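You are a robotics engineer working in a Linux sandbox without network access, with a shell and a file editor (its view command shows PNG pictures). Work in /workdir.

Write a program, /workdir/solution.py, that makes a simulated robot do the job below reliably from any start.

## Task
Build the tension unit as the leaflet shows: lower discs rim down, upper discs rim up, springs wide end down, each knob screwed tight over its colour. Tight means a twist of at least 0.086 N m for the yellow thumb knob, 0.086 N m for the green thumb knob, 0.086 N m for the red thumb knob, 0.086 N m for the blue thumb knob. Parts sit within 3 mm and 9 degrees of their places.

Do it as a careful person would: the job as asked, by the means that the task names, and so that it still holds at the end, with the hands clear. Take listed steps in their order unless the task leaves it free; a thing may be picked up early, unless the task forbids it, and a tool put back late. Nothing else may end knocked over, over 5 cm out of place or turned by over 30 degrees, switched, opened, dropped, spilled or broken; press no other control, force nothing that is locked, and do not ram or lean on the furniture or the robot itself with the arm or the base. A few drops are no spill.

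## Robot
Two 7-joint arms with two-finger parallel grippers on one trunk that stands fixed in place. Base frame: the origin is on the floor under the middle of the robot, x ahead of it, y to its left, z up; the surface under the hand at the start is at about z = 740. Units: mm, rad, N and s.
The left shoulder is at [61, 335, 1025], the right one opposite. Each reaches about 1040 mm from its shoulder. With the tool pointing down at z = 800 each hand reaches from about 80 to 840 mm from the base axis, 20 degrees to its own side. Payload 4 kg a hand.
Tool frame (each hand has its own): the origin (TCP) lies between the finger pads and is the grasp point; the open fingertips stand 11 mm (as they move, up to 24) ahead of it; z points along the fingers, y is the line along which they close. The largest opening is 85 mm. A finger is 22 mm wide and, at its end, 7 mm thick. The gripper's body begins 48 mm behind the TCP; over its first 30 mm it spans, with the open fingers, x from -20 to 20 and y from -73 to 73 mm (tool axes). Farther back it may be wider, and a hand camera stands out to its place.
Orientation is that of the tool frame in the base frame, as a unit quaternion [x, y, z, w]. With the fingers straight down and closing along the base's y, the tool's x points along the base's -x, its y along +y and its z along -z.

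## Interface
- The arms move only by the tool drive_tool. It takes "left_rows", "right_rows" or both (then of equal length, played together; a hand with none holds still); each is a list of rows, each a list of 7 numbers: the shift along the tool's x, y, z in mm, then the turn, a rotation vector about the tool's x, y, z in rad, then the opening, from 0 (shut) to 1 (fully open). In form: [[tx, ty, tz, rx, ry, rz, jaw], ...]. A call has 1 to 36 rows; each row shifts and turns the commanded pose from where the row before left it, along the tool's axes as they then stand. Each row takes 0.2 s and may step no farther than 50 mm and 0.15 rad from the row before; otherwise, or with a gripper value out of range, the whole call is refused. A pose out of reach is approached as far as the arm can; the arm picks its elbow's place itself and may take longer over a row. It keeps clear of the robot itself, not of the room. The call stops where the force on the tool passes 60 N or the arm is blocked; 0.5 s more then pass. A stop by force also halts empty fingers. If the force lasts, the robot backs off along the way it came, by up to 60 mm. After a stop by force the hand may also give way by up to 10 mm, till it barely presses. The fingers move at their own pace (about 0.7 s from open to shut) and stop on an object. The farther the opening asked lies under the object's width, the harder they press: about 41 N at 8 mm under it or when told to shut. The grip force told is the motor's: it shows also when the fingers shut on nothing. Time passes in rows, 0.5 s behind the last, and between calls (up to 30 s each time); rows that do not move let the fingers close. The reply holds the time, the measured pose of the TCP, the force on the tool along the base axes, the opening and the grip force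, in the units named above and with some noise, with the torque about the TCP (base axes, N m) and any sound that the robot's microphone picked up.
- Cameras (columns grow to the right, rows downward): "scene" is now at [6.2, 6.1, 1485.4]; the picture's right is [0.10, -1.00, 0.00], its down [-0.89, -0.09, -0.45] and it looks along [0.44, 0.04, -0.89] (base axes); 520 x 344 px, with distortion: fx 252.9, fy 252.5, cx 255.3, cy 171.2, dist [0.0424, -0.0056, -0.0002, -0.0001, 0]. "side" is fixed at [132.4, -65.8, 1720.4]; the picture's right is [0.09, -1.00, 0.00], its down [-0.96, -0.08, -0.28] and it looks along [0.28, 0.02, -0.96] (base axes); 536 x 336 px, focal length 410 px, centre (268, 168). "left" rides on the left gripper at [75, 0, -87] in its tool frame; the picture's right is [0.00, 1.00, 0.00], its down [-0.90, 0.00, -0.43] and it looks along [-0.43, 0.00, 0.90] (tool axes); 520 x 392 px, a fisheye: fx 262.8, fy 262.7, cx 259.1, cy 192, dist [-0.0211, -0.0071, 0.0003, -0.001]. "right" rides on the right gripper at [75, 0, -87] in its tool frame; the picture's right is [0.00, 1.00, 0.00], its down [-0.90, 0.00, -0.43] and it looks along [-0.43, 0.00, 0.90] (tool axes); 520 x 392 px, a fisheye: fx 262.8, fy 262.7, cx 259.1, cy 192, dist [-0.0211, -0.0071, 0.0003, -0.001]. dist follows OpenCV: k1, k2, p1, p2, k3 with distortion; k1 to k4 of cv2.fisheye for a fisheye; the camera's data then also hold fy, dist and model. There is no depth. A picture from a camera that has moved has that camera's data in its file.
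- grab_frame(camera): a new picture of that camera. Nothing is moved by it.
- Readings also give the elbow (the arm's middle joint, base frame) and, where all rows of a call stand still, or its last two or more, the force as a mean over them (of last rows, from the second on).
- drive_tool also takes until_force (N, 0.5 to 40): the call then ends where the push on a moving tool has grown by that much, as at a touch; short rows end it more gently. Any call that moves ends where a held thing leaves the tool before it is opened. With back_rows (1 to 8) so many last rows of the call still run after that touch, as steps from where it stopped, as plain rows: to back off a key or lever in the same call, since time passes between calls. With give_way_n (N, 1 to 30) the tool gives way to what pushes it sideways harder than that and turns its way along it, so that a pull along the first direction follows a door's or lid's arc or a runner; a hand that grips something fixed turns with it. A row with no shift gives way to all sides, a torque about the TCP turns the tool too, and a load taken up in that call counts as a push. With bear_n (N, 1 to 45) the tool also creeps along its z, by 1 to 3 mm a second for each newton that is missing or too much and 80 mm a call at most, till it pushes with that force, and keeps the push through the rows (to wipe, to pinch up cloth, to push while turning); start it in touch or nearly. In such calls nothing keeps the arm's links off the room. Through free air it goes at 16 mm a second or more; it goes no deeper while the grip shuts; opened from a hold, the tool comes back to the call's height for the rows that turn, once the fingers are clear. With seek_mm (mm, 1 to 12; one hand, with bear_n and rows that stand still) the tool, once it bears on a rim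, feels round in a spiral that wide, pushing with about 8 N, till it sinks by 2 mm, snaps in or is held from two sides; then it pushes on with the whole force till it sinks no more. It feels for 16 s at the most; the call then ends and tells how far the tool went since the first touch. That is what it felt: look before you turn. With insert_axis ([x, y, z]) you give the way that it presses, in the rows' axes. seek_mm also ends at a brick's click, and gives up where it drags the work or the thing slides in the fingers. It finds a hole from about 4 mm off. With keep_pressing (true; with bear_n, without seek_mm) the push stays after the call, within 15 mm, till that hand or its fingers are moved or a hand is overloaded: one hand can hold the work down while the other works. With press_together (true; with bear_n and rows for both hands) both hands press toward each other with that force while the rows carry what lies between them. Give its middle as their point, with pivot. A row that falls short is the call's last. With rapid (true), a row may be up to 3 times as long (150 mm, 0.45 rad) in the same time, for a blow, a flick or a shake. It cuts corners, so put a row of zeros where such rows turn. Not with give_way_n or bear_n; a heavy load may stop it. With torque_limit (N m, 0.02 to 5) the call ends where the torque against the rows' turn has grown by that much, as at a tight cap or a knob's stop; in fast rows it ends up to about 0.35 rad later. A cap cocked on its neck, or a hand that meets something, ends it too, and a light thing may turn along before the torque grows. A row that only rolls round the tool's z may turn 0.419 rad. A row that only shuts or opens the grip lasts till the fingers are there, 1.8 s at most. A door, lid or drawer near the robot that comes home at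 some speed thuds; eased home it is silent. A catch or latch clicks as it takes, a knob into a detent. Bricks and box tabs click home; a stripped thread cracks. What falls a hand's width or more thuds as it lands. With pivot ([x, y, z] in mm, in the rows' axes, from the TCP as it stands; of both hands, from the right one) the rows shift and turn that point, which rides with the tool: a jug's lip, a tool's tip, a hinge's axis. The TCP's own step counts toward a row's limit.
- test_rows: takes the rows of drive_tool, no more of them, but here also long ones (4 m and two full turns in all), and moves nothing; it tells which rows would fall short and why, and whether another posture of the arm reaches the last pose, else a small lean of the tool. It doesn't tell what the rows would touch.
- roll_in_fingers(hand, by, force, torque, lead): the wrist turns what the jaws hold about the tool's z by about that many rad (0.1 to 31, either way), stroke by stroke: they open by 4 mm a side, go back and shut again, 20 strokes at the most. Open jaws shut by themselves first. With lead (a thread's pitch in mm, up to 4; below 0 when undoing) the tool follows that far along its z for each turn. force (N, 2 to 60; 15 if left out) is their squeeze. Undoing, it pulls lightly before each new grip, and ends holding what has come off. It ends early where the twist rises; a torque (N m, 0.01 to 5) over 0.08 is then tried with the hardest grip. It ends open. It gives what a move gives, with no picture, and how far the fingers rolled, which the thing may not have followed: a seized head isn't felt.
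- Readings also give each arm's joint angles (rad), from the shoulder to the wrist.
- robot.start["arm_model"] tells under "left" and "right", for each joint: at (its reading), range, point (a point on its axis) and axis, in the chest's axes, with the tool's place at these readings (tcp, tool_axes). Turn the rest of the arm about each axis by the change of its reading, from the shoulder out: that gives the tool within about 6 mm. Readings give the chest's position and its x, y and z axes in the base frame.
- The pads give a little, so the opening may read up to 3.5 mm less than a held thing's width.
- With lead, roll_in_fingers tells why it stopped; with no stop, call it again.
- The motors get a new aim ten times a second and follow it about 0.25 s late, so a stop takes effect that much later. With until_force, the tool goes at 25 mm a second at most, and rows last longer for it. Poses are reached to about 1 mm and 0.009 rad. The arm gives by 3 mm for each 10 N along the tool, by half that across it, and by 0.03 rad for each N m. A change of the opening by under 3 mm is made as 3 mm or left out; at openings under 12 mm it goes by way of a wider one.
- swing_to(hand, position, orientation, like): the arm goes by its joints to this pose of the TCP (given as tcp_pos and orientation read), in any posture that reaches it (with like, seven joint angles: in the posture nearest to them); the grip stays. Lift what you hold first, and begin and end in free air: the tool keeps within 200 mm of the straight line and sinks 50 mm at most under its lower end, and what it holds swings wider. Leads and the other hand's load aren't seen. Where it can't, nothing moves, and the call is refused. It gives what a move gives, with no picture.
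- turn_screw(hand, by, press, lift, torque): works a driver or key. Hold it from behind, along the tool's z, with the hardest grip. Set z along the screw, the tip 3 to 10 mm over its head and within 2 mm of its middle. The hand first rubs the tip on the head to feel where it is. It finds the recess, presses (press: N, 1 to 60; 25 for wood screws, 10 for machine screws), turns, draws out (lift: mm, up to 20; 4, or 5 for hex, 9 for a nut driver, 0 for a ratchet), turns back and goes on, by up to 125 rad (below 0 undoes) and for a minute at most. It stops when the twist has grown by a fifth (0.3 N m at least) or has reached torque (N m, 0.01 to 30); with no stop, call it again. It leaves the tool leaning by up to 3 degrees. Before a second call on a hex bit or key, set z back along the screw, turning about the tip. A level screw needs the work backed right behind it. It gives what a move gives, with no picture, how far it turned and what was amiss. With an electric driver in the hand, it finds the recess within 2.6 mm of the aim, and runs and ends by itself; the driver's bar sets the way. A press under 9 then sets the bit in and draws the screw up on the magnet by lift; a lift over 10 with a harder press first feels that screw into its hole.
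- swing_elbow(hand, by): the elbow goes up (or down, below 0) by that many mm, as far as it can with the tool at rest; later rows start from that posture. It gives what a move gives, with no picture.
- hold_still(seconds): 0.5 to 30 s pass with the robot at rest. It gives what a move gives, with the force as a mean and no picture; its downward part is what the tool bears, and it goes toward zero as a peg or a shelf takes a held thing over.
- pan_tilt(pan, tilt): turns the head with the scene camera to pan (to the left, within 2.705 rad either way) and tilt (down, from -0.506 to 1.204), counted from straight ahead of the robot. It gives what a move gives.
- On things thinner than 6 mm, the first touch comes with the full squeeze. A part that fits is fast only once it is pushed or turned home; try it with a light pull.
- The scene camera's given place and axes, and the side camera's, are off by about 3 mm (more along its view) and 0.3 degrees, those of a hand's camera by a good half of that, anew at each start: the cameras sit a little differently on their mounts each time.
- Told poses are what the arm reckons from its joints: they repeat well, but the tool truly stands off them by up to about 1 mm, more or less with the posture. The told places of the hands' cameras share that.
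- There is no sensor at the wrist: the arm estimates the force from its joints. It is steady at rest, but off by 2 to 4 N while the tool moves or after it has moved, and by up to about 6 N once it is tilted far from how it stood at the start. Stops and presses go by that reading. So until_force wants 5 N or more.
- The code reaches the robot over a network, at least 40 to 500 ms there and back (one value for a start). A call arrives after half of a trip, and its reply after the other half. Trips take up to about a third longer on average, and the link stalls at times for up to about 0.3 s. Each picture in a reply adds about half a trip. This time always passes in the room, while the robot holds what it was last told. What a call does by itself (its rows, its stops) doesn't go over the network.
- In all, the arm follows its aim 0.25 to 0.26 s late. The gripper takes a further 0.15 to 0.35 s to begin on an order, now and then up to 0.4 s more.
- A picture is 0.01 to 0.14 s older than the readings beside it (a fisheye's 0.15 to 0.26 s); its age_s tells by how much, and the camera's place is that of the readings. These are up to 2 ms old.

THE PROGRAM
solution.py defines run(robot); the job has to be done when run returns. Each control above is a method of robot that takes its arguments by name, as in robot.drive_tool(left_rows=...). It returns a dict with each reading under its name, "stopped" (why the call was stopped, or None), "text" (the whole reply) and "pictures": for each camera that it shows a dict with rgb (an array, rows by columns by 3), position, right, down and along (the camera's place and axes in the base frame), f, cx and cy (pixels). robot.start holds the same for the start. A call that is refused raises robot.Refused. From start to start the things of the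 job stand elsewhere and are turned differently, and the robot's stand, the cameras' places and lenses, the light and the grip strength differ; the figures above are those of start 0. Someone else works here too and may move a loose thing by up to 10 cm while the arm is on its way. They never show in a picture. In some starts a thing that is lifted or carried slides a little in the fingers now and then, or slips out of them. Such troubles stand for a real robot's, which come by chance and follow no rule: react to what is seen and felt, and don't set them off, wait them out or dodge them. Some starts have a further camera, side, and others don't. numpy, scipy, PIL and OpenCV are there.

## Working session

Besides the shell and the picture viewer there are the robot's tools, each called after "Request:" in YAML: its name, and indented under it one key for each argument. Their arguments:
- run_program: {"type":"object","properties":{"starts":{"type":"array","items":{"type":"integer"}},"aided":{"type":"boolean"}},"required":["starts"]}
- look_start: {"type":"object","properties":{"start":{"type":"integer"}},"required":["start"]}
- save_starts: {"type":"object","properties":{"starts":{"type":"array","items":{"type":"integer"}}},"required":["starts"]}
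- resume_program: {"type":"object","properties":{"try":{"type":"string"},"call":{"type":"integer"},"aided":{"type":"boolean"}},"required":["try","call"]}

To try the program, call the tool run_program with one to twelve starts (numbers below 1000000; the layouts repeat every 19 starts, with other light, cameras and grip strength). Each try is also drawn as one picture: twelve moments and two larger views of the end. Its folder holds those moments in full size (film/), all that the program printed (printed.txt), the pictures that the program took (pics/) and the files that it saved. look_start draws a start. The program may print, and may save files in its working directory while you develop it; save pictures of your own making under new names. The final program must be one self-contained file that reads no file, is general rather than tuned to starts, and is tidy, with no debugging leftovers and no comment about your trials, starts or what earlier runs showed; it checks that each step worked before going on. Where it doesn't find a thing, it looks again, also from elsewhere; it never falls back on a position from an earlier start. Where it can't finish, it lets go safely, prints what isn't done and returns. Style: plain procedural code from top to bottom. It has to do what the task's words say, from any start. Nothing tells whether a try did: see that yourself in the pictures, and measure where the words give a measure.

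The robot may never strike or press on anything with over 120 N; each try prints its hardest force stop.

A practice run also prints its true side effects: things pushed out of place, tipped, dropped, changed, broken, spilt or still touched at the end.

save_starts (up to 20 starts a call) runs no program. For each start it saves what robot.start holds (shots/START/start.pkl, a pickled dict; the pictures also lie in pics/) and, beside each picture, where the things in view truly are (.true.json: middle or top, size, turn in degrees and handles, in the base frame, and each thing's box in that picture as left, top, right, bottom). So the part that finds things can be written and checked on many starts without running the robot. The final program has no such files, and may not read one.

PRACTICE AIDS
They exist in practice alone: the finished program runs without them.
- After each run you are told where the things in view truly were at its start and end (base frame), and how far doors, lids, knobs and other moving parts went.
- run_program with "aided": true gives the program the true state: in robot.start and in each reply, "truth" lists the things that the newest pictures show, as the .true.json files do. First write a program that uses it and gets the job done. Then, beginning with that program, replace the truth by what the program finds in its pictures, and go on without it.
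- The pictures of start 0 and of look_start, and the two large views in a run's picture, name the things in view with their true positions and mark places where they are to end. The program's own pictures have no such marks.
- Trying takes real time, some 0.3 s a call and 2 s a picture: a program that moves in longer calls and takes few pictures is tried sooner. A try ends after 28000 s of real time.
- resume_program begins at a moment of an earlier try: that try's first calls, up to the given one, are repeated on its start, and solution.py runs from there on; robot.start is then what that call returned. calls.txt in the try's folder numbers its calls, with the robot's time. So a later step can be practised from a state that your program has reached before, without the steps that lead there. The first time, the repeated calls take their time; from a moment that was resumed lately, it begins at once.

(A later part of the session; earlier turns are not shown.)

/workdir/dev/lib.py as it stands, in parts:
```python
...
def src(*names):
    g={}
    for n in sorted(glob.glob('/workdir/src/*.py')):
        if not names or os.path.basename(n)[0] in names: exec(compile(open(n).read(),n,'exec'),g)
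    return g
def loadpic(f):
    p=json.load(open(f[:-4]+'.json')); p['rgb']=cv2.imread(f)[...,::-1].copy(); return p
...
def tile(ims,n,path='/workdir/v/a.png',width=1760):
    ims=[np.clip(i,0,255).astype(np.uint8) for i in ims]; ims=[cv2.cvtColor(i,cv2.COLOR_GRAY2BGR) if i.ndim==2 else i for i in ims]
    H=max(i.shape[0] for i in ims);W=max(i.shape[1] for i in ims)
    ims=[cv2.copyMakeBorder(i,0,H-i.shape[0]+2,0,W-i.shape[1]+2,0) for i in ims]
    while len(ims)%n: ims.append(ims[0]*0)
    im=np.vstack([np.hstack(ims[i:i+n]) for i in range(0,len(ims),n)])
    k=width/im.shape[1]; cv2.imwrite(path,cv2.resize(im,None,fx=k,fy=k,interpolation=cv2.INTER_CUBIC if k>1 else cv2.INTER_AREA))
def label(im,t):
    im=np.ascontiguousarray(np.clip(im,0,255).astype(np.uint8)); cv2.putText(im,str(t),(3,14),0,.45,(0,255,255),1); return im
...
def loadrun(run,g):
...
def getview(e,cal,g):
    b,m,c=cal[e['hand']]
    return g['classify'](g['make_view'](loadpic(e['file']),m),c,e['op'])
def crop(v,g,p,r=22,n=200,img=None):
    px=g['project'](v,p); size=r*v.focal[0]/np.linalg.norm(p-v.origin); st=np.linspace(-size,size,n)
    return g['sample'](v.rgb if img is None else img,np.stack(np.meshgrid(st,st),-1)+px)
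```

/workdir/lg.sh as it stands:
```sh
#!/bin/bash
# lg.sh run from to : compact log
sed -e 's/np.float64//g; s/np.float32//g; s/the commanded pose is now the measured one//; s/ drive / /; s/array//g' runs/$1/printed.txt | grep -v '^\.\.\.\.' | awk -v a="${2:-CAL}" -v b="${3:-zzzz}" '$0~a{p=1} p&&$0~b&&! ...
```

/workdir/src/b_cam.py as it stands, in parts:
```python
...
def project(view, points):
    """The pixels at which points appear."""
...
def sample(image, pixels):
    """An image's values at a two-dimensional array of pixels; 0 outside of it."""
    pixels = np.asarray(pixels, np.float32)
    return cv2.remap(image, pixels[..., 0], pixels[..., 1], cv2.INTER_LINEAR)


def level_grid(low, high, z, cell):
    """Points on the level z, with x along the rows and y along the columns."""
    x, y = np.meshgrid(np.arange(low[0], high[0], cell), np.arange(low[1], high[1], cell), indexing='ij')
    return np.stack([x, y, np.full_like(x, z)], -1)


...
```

```bash
cd /workdir; cat > ev.sh <<'E'
#!/bin/bash
# ev.sh run [from] [to]: events only
W=400 ./lg.sh $1 "${2:-STEP}" "${3:-zzzz}" | grep -v " pic \|hook\|costs\|holes\|^   rim" | awk '!/^   #/ || /passed its limit|blocked|left the tool|seek|short|thud/' | sed -e "s/plan namespace//; s/, offset=.*direct=/ /; s/\['stops so far[^']*', //; s/stopped in row//; s/ moved .*//; s/\(\.[0-9][0-9]\)[0-9]*/\1/g; s/  */ /g; s/{'bear_n.*} / SEEK /" | cut -c1-${W:-150}
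E
chmod +x ev.sh; ./ev.sh 017_start18 STEP "STEP upper disc at green"
```

```text
STEP eyelet bar
 hands [(15.0, 'left', True), (21.5, 'right', True)]
 near (([-2., 4., 0.]), 0.81)
 near (([0., 0., 0.]), 0.93)
 bar [395.17 27.95 751.41 377.55 129.72 752.07] 103.28
 (cost=(6.66), pose=([386.36, 78.83, 767.74, 1.74, 0. , 0. ]), pitch=(-0.0) True)
 DROP at row 7 of 13
LOST [515.6 89.9 854.8 1.57 -0. -0. ]
 stray 0.68 [555.69 23.13 770.17]
 clear [555.7 27.13 793.17 1.57 0. 0. ] 235.48
 stray 0.68 [555.69 23.13 770.17]
 clear [555.7 27.13 793.17 1.57 0. 0. ] 235.48
 stray 0.68 [555.69 23.13 770.17]
 clear [555.7 27.13 793.17 1.57 0. 0. ] 235.48
 hands [(27.7, 'left', True), (34.8, 'right', True)]
 near (([0., 4., 0.]), 0.79)
 near (([0., 0., 0.]), 0.92)
 bar [454.67 36.86 750.72 455.05 140.5 751.41] 103.64
 (cost=(18.23), pose=([454.86, 88.68, 767.06, 1.57, 0. , 0. ]), pitch=(-0.0) True)
STEP lower disc at yellow
 hands [(9.1, 'left', True), (22.1, 'right', True)]
 near (([0., 2., 0.]), 0.9)
 near (([0., 2., 0.]), 0.9)
 fit disc [368.29 279.03 758.5 ] [0. 0. 1.] misfit 0.01
 (cost=(6.95), pose=([368.29, 279.03, 776.5 , 1.64, 0. , 0. ]), pitch=(0.0) True)
STEP lower disc at green
 hands [(15.4, 'left', True), (26.8, 'right', True)]
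 near (([0., 2., 0.]), 0.92)
 near (([0., 0., 0.]), 0.92)
 fit disc [419.99 285.9 758.5 ] [0. 0. 1.] misfit 0.01
 (cost=(5.54), pose=([419.99, 285.9 , 776.5 , -0.01, 0. , 0. ]), pitch=(0.0) True)
STEP lower disc at red
 hands [(14.1, 'left', True), (33.2, 'right', True)]
 near (([0., 2., 0.]), 0.91)
 near (([0., 2., 0.]), 0.91)
 fit disc [471.63 292.76 758.5 ] [0. 0. 1.] misfit 0.01
 (cost=(8.27), pose=([471.63, 292.76, 776.5 , 1.71, 0. , 0. ]), pitch=(0.0) True)
 #116 t=233.1 l n=2  SEEK [516.4, 64.0, 792.0] yaw -0.02 z(0.00 -0.00) op 23.4 g 21.4 F [0.8, -1.4, 1.3] Tz -0.11 q7 2.07 ['the left tool went since t
STEP lower disc at blue
 hands [(23.7, 'left', True), (47.5, 'right', True)]
 near (([0., 0., 0.]), 0.89)
 near (([0., 2., 0.]), 0.9)
 fit disc [523.01 300.09 758.5 ] [0. 0. 1.] misfit 0.01
 (cost=(14.78), pose=([523.01, 300.09, 776.5 , 0.05, 0. , 0. ]), pitch=(0.0) True)
STEP upper disc at yellow
 hands [(23.5, 'left', True), (36.5, 'right', True)]
 near (([ 2., -4., 0.]), 0.91)
 near (([2., 0., 0.]), 0.91)
 fit disc [361.22 327.56 761.5 ] [-0. -0. -1.] misfit 0.03
 (cost=(2.89), pose=([361.22, 327.56, 779.5 , 1.66, 0. , 0. ]), pitch=(0.0) True)
STEP upper disc at green
 hands [(18.9, 'left', True), (36.3, 'right', True)]
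 near (([ 0., -4., 0.]), 0.91)
 near (([ 2., -2., 0.]), 0.91)
 fit disc [412.58 334.94 761.5 ] [-0. -0. -1.] misfit 0.03
 (cost=(3.09), pose=([412.58, 334.94, 779.5 , 1.69, 0. , 0. ]), pitch=(0.0) True)
STEP upper disc at red
 hands [(11.5, 'left', True), (39.3, 'right', True)]
 near (([ 2., -2., 0.]), 0.92)
 near (([-2., 2., 0.]), 0.91)
 fit disc [464.66 341.5 761.5 ] [-0. -0. -1.] misfit 0.02
 (cost=(3.28), pose=([464.66, 341.5 , 779.5 , 1.7 , 0. , 0. ]), pitch=(0.0) True)
 DROP at row 21 of 26
LOST [517.1 63.3 853.5 -0.02 0. 0.01]
 stray 0.34 [531.84 115.16 770.17]
 hands [(10.7, 'left', True), (17.0, 'right', True)]
 near (([-2., 6., 0.]), 0.91)
 near (([-4., 2., 0.]), 0.91)
 fit disc [457.55 64.31 741. ] [-0. -0. -1.] misfit 0.01
 (cost=(1.29), pose=([457.55, 64.31, 765. , -0.22, 0. , 0. ]), pitch=(0.0) True)
STEP upper disc at blue
 hands [(23.0, 'left', True), (57.7, 'right', True)]
 near (([ 2., -4., 0.]), 0.91)
 near (([ 2., -2., 0.]), 0.91)
 fit disc [515.7 349.87 761.5 ] [-0. -0. -1.] misfit 0.01
 (cost=(1.14), pose=([515.7 , 349.87, 779.5 , 0.16, 0. , 0. ]), pitch=(0.0) True)
STEP spring at yellow
 hands [(15.0, 'left', True), (18.1, 'right', True)]
 near (([ 2., -4., 0.]), 0.94)
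 near (([ 2., -2., 0.]), 0.95)
 fit spring [503.61 -90.28 756.12] [0. 0. 1.] misfit 0.03
 (cost=(0.48), pose=([503.61, -90.28, 773.12, -0.64, 0. , 0. ]), pitch=(0.0) True)
STEP spring at green
 hands [(12.2, 'left', True), (12.9, 'right', True)]
 near (([0., 0., 0.]), 0.76)
 near (([2., 0., 0.]), 0.95)
 fit spring [398.83 -90.4 756.89] [0. 0. 1.] misfit 0.01
 (cost=(3.99), pose=([398.83, -90.4 , 773.89, 1.56, 0. , 0. ]), pitch=(0.0) True)
 DROP at row 23 of 26
LOST [441.8 68.2 806.2 0.11 0. -0.01]
 stray 0.55 [533.84 117.16 770.17]
 clear [525.87 116.51 793.17 0.08 0. 0. ] 271.45
 stray 0.52 [533.67 7.16 770.17]
 clear [540.75 3.44 793.17 -0.48 0. -0. ] 202.88
 stray 0.38 [491.62 -18.77 770.17]
 hands [(69.6, 'left', True), (76.8, 'right', True)]
 near (([ 22., -44., 3.]), 0.92)
 hands [(69.6, 'left', True), (76.8, 'right', True)]
 near (([ 22., -44., 3.]), 0.92)
 hands [(9.7, 'left', True), (15.6, 'right', True)]
 near (([ 0., -2., 0.]), 0.94)
 near (([-2., -2., 0.]), 0.94)
 fit spring [421.79 46.4 745.1 ] [-0.99 0.02 -0.12] misfit 0.02
 (cost=(55.59), pose=([408.47, 46.6 , 764.54, 3.13, 0.9 , -0.01]), pitch=(0.78) True)
 hands [(9.3, 'left', True), (14.2, 'right', True)]
 near (([-2. , 2. , 1.76]), 0.94)
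 near (([-4. , 6. , 1.76]), 0.93)
 fit spring [364.62 26.97 748.46] [0. 0. 1.] misfit 0.05
 (cost=(0.48), pose=([364.62, 26.97, 765.46, -0.67, 0. , 0. ]), pitch=(0.0) True)
STEP spring at red
 hands [(11.9, 'left', True), (14.2, 'right', True)]
 near (([0., 0., 0.]), 0.8)
 near (([2., 0., 0.]), 0.95)
 fit spring [450.96 -90.1 757.05] [0. 0. 1.] misfit 0.02
 (cost=(0.60), pose=([450.96, -90.1 , 774.05, -0.71, 0. , 0. ]), pitch=(0.0) True)
STEP spring at blue
 hands [(30.2, 'left', True), (30.7, 'right', True)]
 near (([2., 0., 0.]), 0.95)
 near (([2., 0., 0.]), 0.95)
 fit spring [554.93 -90.64 756.9 ] [0. 0. 1.] misfit 0.02
 (cost=(1.38), pose=([554.93, -90.64, 773.9 , -0.07, 0. , 0. ]), pitch=(0.0) True)
 DROP at row 12 of 18
LOST [486. 11.9 853.7 -0.5 0. -0. ]
 stray 0.38 [491.62 -18.77 770.17]
 hands [(10.9, 'left', True), (14.9, 'right', True)]
 near (([ 0., -2., 0.]), 0.94)
 near (([-2., 0., 0.]), 0.95)
 fit spring [447.46 -6.03 744.97] [-0.52 -0.85 -0.11] misfit 0.02
 (cost=(55.57), pose=([440.47, -17.36, 764.54, 4.16, 0.47, 0.77]), pitch=(0.77) True)
STEP knob at yellow
 hands [(19.2, 'left', True), (19.2, 'right', True)]
 near (([-2., 0., 0.]), 0.95)
 near (([0., 0., 0.]), 0.91)
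 fit yellow [ 502.81 -139.3 757.62] [-0.03 0.15 0.99] misfit 0.01
 (cost=(9.77), pose=([ 502.32, -136.73, 774.92, -1.39, 0.03, -0.15]), pitch=(-0.00) True)
 DROP at row 26 of 30
LOST [516.7 167.4 854.6 0.71 0. 0.01]
 stray 0.43 [522.36 178. 769.83]
 clear [522.79 185.99 792.83 -1.62 -0. -0. ] 132.87
 stray 0.42 [522.36 178. 769.83]
 clear [522.79 185.99 792.83 -1.62 -0. -0. ] 132.87
 stray 0.42 [524.36 178. 769.83]
 clear [518.32 172.76 792.83 0.71 0. 0. ] 154.66
 hands [(13.2, 'left', True), (9.9, 'right', True)]
 near None
 hands [(26.9, 'left', True), (28.2, 'right', True)]
 near (([ 0., -2., 0.]), 0.75)
 near (([ 0., -2., 0.]), 0.78)
 fit yellow [452.71 167.3 759.95] [-0.28 0.27 0.92] misfit 0.01
 (cost=(56.10), pose=([448.38, 171.46, 776.39, 2.38, 0.25, -0.24]), pitch=(0.04) True)
 #383 t=749.6 l n=12 [505.9, 167.4, 854.3] yaw -0.22 z(0.04 -0.01) op 0.0 g 15.6 F [2.2, -1.2, -1.9] Tz -0.09 q7 0.29 [' 3 (left hand): the held thing
 hands [(7.5, 'left', True), (15.9, 'right', True)]
 near None
 hands [(29.6, 'left', True), (37.5, 'right', True)]
 near (([0., 2., 0.]), 0.67)
 near (([0., 2., 0.]), 0.71)
 fit yellow [591.07 142.25 752.33] [ 0.99 0.1 -0.04] misfit 0.02
 (cost=(228.52), pose=([586.77, 141.81, 769.29, 3.25, 0.25, 0.03]), pitch=(-1.85) False)
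 hands [(7.4, 'left', True), (16.2, 'right', True)]
 near (([ 0. , -14. , -3.13]), 0.94)
 near (([ 0. , -14. , -3.13]), 0.94)
 fit yellow [363.42 155.34 752.3 ] [-0.13 -0.99 -0.05] misfit 0.02
 (cost=(107.20), pose=([362.24, 146.27, 767.22, 1.44, 0.07, 0.55]), pitch=(-1.06) False)
 hands [(9.9, 'left', True), (14.9, 'right', True)]
 near (([-2., 2., 3.]), 0.93)
 near (([-2., 0., 3.]), 0.94)
 fit yellow [432.18 39.43 749.05] [0. 0. 1.] misfit 0.01
 (cost=(2.77), pose=([432.18, 39.43, 766.55, -0.03, 0. , 0. ]), pitch=(0.0) True)
STEP knob at green
 hands [(14.6, 'left', True), (14.9, 'right', True)]
 near (([0., 0., 0.]), 0.94)
 near (([ 0., -4., 0.]), 0.95)
 fit green [ 342.26 -169.01 749.45] [0. 0. 1.] misfit 0.00
 (cost=(0.36), pose=([ 342.26, -169.01, 766.95, -0.94, 0. , 0. ]), pitch=(0.0) True)
STEP knob at red
 hands [(199.7, 'left', True), (146.0, 'right', True)]
 near (([2., 0., 0.]), 0.92)
 near (([2., 0., 0.]), 0.94)
 fit red [ 645.52 -111.72 748.85] [0. 0. 1.] misfit 0.01
 (cost=(8.16), pose=([ 645.52, -111.72, 766.35, -4.96, 0. , 0. ]), pitch=(0.0) True)
MISSED
 hands [(68.9, 'left', True), (20.7, 'right', True)]
 near (([ 74. , -50. , 3.16]), 0.83)
 hands [(102.0, 'left', False), (14.2, 'right', True)]
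 near (([2., 0., 0.]), 0.93)
 near (([2., 2., 0.]), 0.94)
 fit red [ 724.31 -160.68 748.41] [0. 0. 1.] misfit 0.01
 (cost=(5.18), pose=([ 725.01, -160.77, 765.9 , -0.13, -0.04, 0.01]), pitch=(-0.04) True)
 DROP at row 19 of 23
LOST [518.8 64.7 855.1 0.6 -0.04 -0.02]
 stray 0.30 [526.42 197.99 769.83]
 hands [(13.6, 'left', True), (11.3, 'right', True)]
 near (([0., 0., 0.]), 0.75)
 near (([2., 0., 0.]), 0.8)
 fit red [434.03 61.55 749.33] [-0. -0. -1.] misfit 0.09
 (cost=(268.07), pose=([424.88, 48.05, 759.95, -2.17, 0.67, 0.99]), pitch=(1.94) False)
 #504 t=997.9 r n=30 [432.3, 47.5, 826.1] yaw -2.16 z(0.53 0.76) op 37.4 g 0.1 F [1.5, 1.1, 1.0] Tz 0.03 q7 -1.02 ['the right upper arm leant on somet
MISSED
 hands [(276.9, 'left', False), (273.9, 'right', False)]
 near (([0. , 2. , 2.67]), 0.79)
 near None
 hands [(13.6, 'left', True), (12.1, 'right', True)]
 near (([-2., -2., 0.]), 0.74)
 near (([ 0., -2., 0.]), 0.8)
 fit red [433.74 61.9 748.28] [-0. -0. -1.] misfit 0.10
 (cost=(268.07), pose=([424.6 , 48.39, 759.95, -2.17, 0.67, 0.99]), pitch=(1.94) False)
 #520 t=1029.6 r n=30 [431.3, 49.4, 825.6] yaw -2.16 z(0.53 0.76) op 38.1 g 0.1 F [2.8, 0.7, 1.1] Tz 0.14 q7 -1.01 ['the right upper arm leant on some
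MISSED
 hands [(282.0, 'left', False), (281.6, 'right', False)]
 near (([2. , 6. , 3.72]), 0.74)
 near (([2. , 4. , 3.72]), 0.74)
 fit red [434.39 61.95 749.12] [-0. -0. -1.] misfit 0.03
 (cost=(275.32), pose=([427.07, 47.38, 759.95, -2.04, 0.54, 1.07]), pitch=(1.94) False)
MISSED
 hands [(295.5, 'left', False), (281.5, 'right', False)]
 near (([2. , 4. , 2.88]), 0.73)
 near (([2. , 4. , 2.88]), 0.72)
 fit red [434.64 61.92 749.1 ] [-0. -0. -1.] misfit 0.03
 (cost=(274.09), pose=([427.31, 47.35, 759.95, -2.04, 0.54, 1.07]), pitch=(1.94) False)
MISSED
 hands [(295.5, 'left', False), (280.2, 'right', False)]
 near (([0. , 4. , 2.9]), 0.77)
 near None
 hands [(22.8, 'left', True), (21.4, 'right', True)]
 near (([ 0., -4., 0.]), 0.74)
 near (([ 0., -4., 0.]), 0.75)
 fit red [434.09 60.67 748.69] [-0. -0. -1.] misfit 0.09
 (cost=(267.02), pose=([424.92, 47.18, 759.95, -2.17, 0.67, 0.99]), pitch=(1.94) False)
 hands [(11.3, 'left', True), (12.1, 'right', True)]
 near (([ 8. , 4. , -2.22]), 0.94)
 near (([ 8. , 4. , -2.22]), 0.94)
 fit red [367.87 173.34 752.31] [ 0.6 0.8 -0.05] misfit 0.02
 (cost=(110.80), pose=([373.38, 180.64, 767.23, 4.07, -0.33, -0.44]), pitch=(-1.06) False)
 hands [(10.5, 'left', True), (14.1, 'right', True)]
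 near (([-40., -32., 3.]), 0.9)
 hands [(13.6, 'left', True), (16.0, 'right', True)]
 near (([0., 0., 0.]), 0.9)
 near (([0., 0., 0.]), 0.91)
 fit red [387.7 -46.22 752.11] [-1. -0.03 -0.07] misfit 0.01
 (cost=(122.86), pose=([378.56, -46.46, 767.21, 0.03, 0.55, 0.01]), pitch=(-1.09) False)
MISSED
 hands [(131.1, 'left', False), (133.0, 'right', False)]
 near (([ 0. , -0. , -0.11]), 0.91)
 near (([ 0. , -0. , -0.11]), 0.91)
 fit red [387.79 -46.25 752.04] [-1. -0.02 -0.08] misfit 0.01
 (cost=(116.28), pose=([378.65, -46.46, 767.21, 0.02, 0.55, 0.01]), pitch=(-1.09) False)
MISSED
 hands [(174.0, 'left', False), (167.8, 'right', False)]
 near (([ 4. , -0. , -0.03]), 0.93)
 near (([ 6. , 2. , -0.03]), 0.74)
 fit red [389.49 -45.37 749.8 ] [-0.99 -0.03 -0.1 ] misfit 0.01
 (cost=(120.25), pose=([379.61, -45.69, 767.02, 0.03, 0.6 , 0.02]), pitch=(-1.07) False)
MISSED
 hands [(132.8, 'left', False), (126.6, 'right', False)]
 near (([0. , 0. , 2.21]), 0.93)
 near (([6. , 0. , 2.21]), 0.75)
 fit red [388.72 -45.41 751.5 ] [-0.99 -0.03 -0.1 ] misfit 0.01
 (cost=(121.30), pose=([378.85, -45.74, 767.02, 0.03, 0.6 , 0.02]), pitch=(-1.06) False)
MISSED
Not done: it did not work in many attempts
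cpu 75.4
```

```bash
cd /workdir/dev; cat > t43.py <<'E'
from lib import *
import re
from types import SimpleNamespace as NS
g=src(); globals().update({k:v for k,v in g.items() if not k.startswith('__')})
def plate_sets(run):
    E,cal=loadrun(run,g); out=[]; n=0
    for l in open(f'/workdir/runs/{run}/printed.txt'):
        if re.match(r'\s+#(\d+) pic',l): n+=1
        if l.startswith('   stray'): out.append(E[n-3:n])
    return out,cal
if __name__=='__main__':
    ims=[]
    for run in sys.argv[1:]:
        S,cal=plate_sets(run)
        for es in S:
            e=es[1]; b=cal[e['hand']][0]; vs=[getview(x,cal,g) for x in es]
            grid=level_grid(b[:2]-[90,125],b[:2]+[55,125],b[2]+2,.7)
            ims.append(label(sample(vs[1].rgb,project(vs[1],grid))[::-1,::-1,::-1],f"{run[9:]} {e['call']} {e['step']}"))
    tile(ims,5); print(len(ims))
E
python t43.py 017_start14 017_start16 017_start17 017_start18
```

```text
24
```

View /workdir/v/a.png

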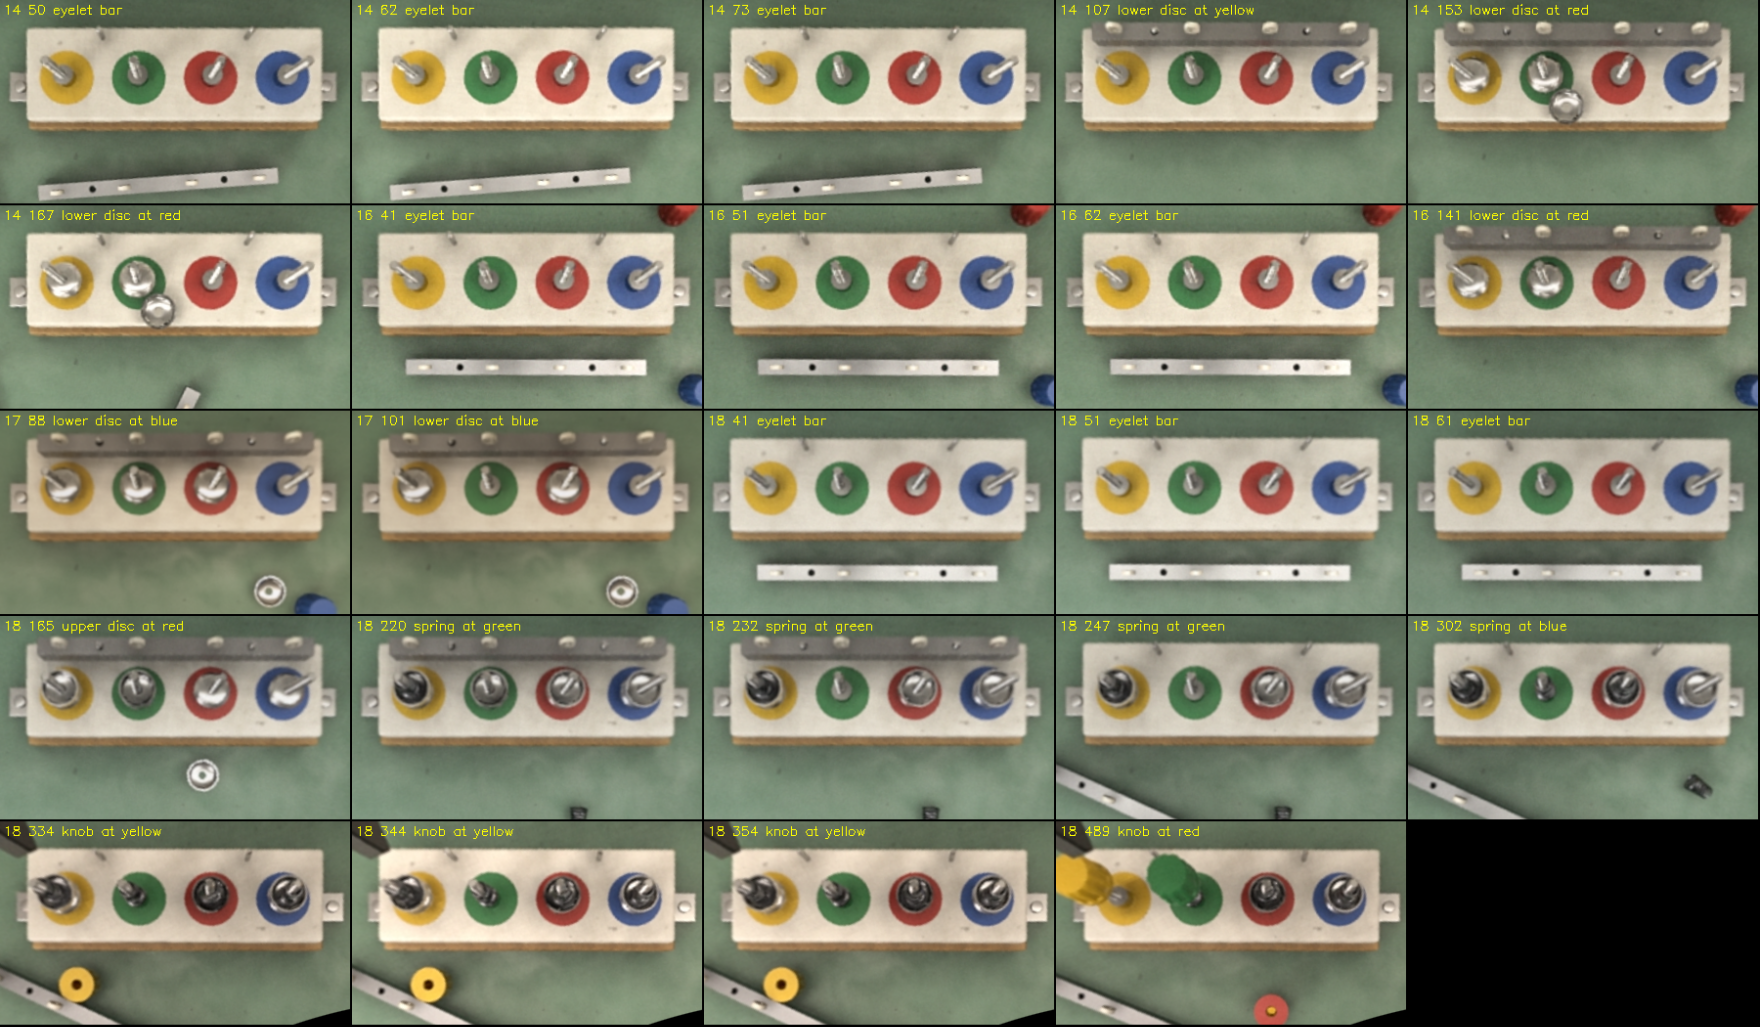

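```bash
cd /workdir; python - <<'E'
import pickle
s=pickle.load(open('shots/0/start.pkl','rb'))
m=s['arm_model']['left']
for j in (m['joints'] if isinstance(m,dict) and 'joints' in m else m): print(j if not isinstance(j,str) else (j,m[j]))
E
grep -n "#504\|#533\|#53[4-9] t" runs/017_start18/printed.txt | cut -c1-330 | head -5; for s in 14 16 17; do echo == $s; grep -n "passed its limit\|leant\|blocked" runs/017_start$s/printed.txt | cut -c1-260 | head -4; done; sed -n 500,505p runs/017_start18/calls.txt | cut -c1-200
```

```text
('at', [0.21869, 0.35989, -0.44733, 1.35455, 0.15394, 1.46102, 2.48395])
('range', [[-3.05433, 3.05433], [-2.19911, 2.19911], [-3.05433, 3.05433], [0.03491, 2.53073], [-3.05433, 3.05433], [-2.04204, 2.04204], [-3.05433, 3.05433]])
('point', [[60.0, 330.0, -128.4], [61.2, 335.2, 0.0], [134.9, 325.4, 196.9], [203.4, 304.3, 394.8], [363.6, 172.6, 372.9], [446.9, 108.1, 361.4], [446.8, 107.9, 193.9]])
('axis', [[0.0, 0.0, -1.0], [0.2169, 0.9762, 0.0], [0.3438, -0.0764, 0.9359], [0.5908, 0.7923, -0.1523], [0.7867, -0.6076, -0.1094], [0.6113, 0.7914, 0.0001], [0.0002, 0.0, -1.0]])
('slides', [False, False, False, False, False, False, False])
('tcp', [446.8, 107.9, 51.9])
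('tool_axes', [[-1.0, 0.0001, -0.0002], [0.0001, 1.0, 0.0], [0.0002, 0.0, -1.0]])
767:   #504 t=997.9 drive r n=30  [432.3, 47.5, 826.1] yaw -2.163 z(0.534 0.769) op 37.4 g 0.1 F [1.5, 1.1, 1.0] Tz 0.03 q7 -1.021 ['the right upper arm leant on something, up to 52 N', 'hardest press of base, trunk or arm so far: 38 N', 'stops so far: 1', 'stopped in row 30 (right hand): the arm was blocked (upper arm on someth
807:   #533 t=1055.2 drive l n=6  [407.1, 368.7, 980.0] yaw 0.305 z(0.002 0.002) op 85.0 g 0.0 F [1.1, -0.9, -3.1] Tz -0.12 q7 0.363 ['hardest press of base, trunk or arm so far: 39 N', 'stops so far: 2']
809:   #535 t=1057.8 drive l n=8  [406.9, 149.7, 980.5] yaw -0.287 z(-0.001 -0.006) op 85.0 g 0.0 F [3.6, -0.9, -0.5] Tz 0.16 q7 0.356 ['hardest press of base, trunk or arm so far: 39 N', 'stops so far: 2']
812:   #537 t=1063.8 drive l n=16  [289.2, 590.1, 1009.4] yaw 1.442 z(0.003 -0.000) op 85.0 g 0.0 F [1.8, 1.1, -1.4] Tz -0.06 q7 -0.073 ['hardest press of base, trunk or arm so far: 39 N', 'stops so far: 2']
813:   #538 t=1068.0 drive r n=18  [363.9, -197.4, 901.8] yaw -1.895 z(0.317 0.653) op 38.5 g 0.0 F [1.4, 1.7, 1.3] Tz -0.06 q7 -0.12 ['hardest press of base, trunk or arm so far: 39 N', 'stops so far: 2']
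== 14
105:   #56 t=109.7 drive l n=13  [496.7, 78.5, 797.4] yaw 1.568 z(-0.045 -0.006) op 4.1 g 26.4 F [1.1, 1.7, -2.2] Tz 0.01 q7 0.735 ['stops so far: 1, the hardest at 60 N', 'stopped in row 4 (left hand): the force on the tool passed its limit at 60 N (the readi
119:   #68 t=133.8 drive l n=13  [496.1, 78.6, 806.0] yaw 1.568 z(-0.038 -0.013) op 0.0 g 21.4 F [-3.7, 2.0, 22.0] Tz 0.02 q7 0.749 ['stops so far: 2, the hardest at 60 N', 'stopped in row 5 (left hand): the force on the tool passed its limit at 60 N (the read
381:   #218 t=399.3 drive l n=20  [383.6, 367.3, 857.5] yaw 0.338 z(-0.871 -0.303) op 35.5 g 0.0 F [-0.3, 4.3, 1.0] Tz 0.55 q7 2.442 ['the left forearm leant on something, up to 32 N', 'stops so far: 3, the hardest at 60 N', 'stopped in row 18 (left hand): the
388:   #222 t=404.9 drive l n=8  [404.6, 368.2, 848.8] yaw 0.246 z(-0.903 -0.226) op 35.5 g 0.1 F [-0.5, 3.2, 0.4] Tz 0.39 q7 2.95 ['the left forearm leant on something, up to 4 N', 'stops so far: 3, the hardest at 60 N']
== 16
100:   #57 t=106.9 drive l n=14  [495.8, 129.4, 805.6] yaw 1.565 z(-0.047 0.002) op 0.0 g 16.4 F [-0.8, -2.4, 4.6] Tz 0.11 q7 0.901 ['stops so far: 1, the hardest at 60 N', 'stopped in row 4 (left hand): the force on the tool passed its limit at 60 N (the read
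== 17
500 987.0 s drive_tool
501 987.2 s grab_frame
502 988.7 s drive_tool
503 988.8 s grab_frame
504 997.9 s drive_tool
505 998.8 s drive_tool
```

```bash
cd /workdir; W=135 ./ev.sh 017_start17 "STEP lower disc at blue" | grep -v "near ((" | head -48
```

```text
STEP lower disc at blue
 hands [(11.9, 'left', True), (36.4, 'right', True)]
 fit disc [352.67 380.6 758.49] [0. 0. 1.] misfit 0.02
 (cost=(15.29), pose=([352.67, 380.6 , 776.49, 1.45, 0. , 0. ]), pitch=(0.0) True)
 DROP at row 13 of 23
LOST [455.5 62.7 806. -0.16 0. 0. ]
 stray 0.44 [532.29 164.67 770.36]
 clear [524.38 163.51 793.36 3.29 -0. -0. ] 162.61
 stray 0.31 [532.27 214.67 770.36]
 hands [(13.6, 'left', True), (17.9, 'right', True)]
 fit disc [440.52 62.28 740.37] [-0. -0. -1.] misfit 0.02
 hands [(9.4, 'left', True), (15.1, 'right', True)]
 fit disc [364.76 35.5 739.43] [-0. -0. -1.] misfit 0.03
 hands [(27.5, 'left', True)]
 fit disc [515.82 376.95 761.49] [-0. -0. -1.] misfit 0.05
 hands [(15.2, 'left', True), (47.3, 'right', True)]
 fit disc [466.94 394.48 761.49] [-0. -0. -1.] misfit 0.04
 hands [(14.1, 'left', True), (43.1, 'right', True)]
 fit disc [417.56 410.63 761.49] [-0. -0. -1.] misfit 0.04
 hands [(19.7, 'left', True), (59.5, 'right', True)]
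 fit disc [369.23 427.74 761.49] [-0. -0. -1.] misfit 0.04
 hands [(275.2, 'left', False), (278.4, 'right', False)]
 fit disc [441.23 60.57 739.34] [-0. -0. -1.] misfit 0.04
 (cost=(270.92), pose=([434.74, 76.03, 759.94, 1.97, 0.46, -1.11]), pitch=(1.94) False)
 hands [(10.9, 'left', True), (18.6, 'right', True)]
 near None
 hands [(274.4, 'left', False), (284.0, 'right', False)]
 near None
 hands [(279.7, 'left', False), (297.4, 'right', False)]
 hands [(120.3, 'left', True), (142.0, 'right', True)]
 hands [(20.5, 'left', True), (67.7, 'right', True)]
 fit disc [517.17 369.5 761.49] [-0. -0. -1.] misfit 0.04
 (cost=(274.37), pose=([503.34, 379. , 768.01, 2.54, 0.99, -0.68]), pitch=(1.94) False)
MISSED
 hands [(291.5, 'left', False), (296.5, 'right', False)]
 near None
 hands [(286.6, 'left', False), (288.5, 'right', False)]
 near None
 hands [(275.9, 'left', False), (281.9, 'right', False)]
 near None
Not done: it did not work in many attempts
cpu 28.9
```

```bash
cd /workdir/dev; cat > t44.py <<'E'
from lib import *
g=src()
ims=[]
for s in (14,16,17,18):
    E,cal=loadrun(f'017_start{s}',g)
    for e in E:
      if e['tag']=='picked':
        im=cv2.imread(e['file'])[195:270,218:302]
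        ims.append(label(cv2.resize(im,None,fx=2.5,fy=2.5,interpolation=cv2.INTER_CUBIC),f"{s} {e['step'][:3]} {e['call']} op{e['op']}"))
tile(ims,8)
E
python t44.py
```

```text
(no output)
```

View /workdir/v/a.png

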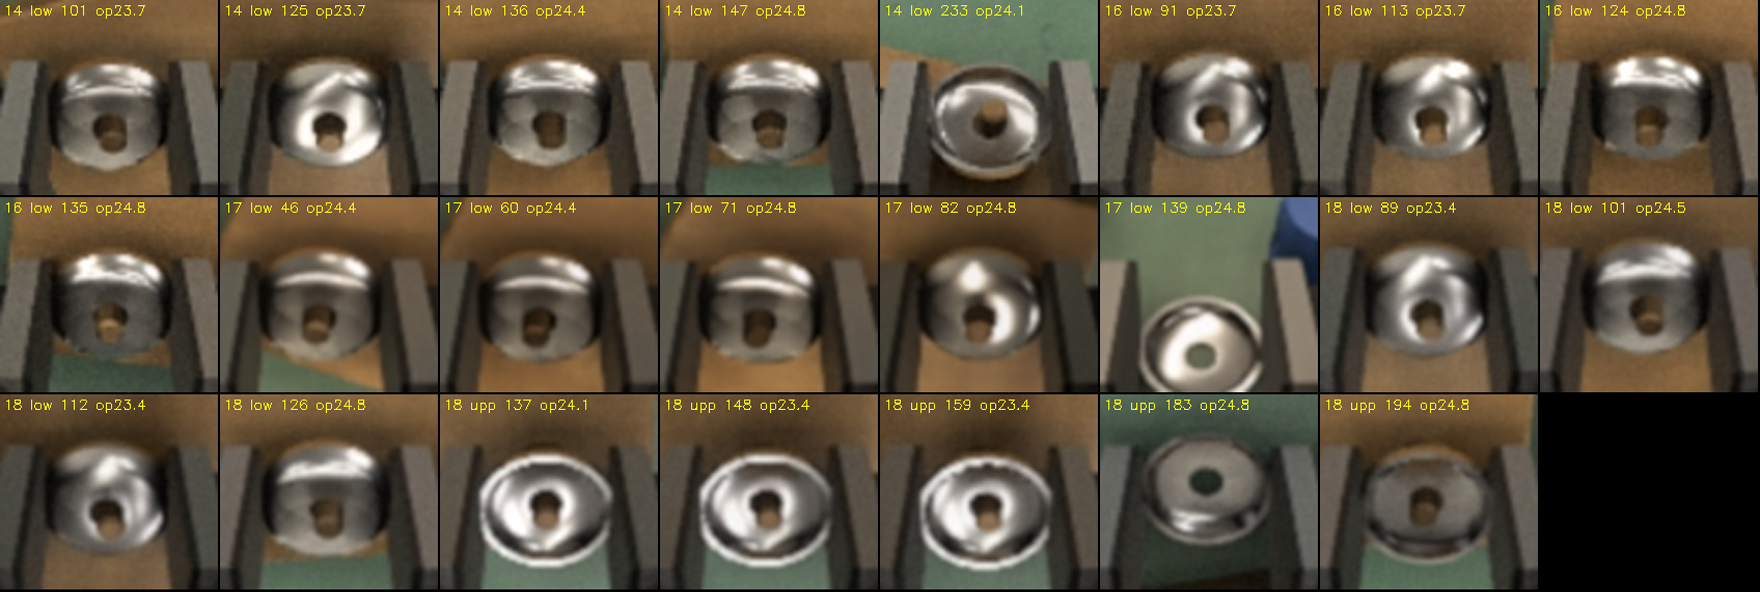

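```bash
cd /workdir/dev; cat > t45.py <<'E'
from lib import *
import re
g=src(); ims=[]
for run in sys.argv[1:]:
    E,cal=loadrun(run,g); n=0
    for l in open(f'/workdir/runs/{run}/printed.txt'):
        if re.match(r'\s+#(\d+) pic',l): n+=1
        if l.startswith('   rim'): rim=[float(v) for v in l.split()[1:]]
        if l.startswith('   fit disc'):
            p=np.array([float(v) for v in re.findall(r'-?\d+\.?\d*',l)[:3]])
            if p[2]<752:
              for e in E[n-2:n]:
                v=g['make_view'](loadpic(e['file']),cal[e['hand']][1])
                ims.append(label(crop(v,g,p,20,170)[...,::-1],f"{run[9:]} r{rim[0]:.2f} h{rim[1]} z{rim[2]:.0f}"))
tile(ims[:50],10)
E
python t45.py 017_start14 017_start16 017_start17 017_start18 016_start11
```

```text
(no output)
```

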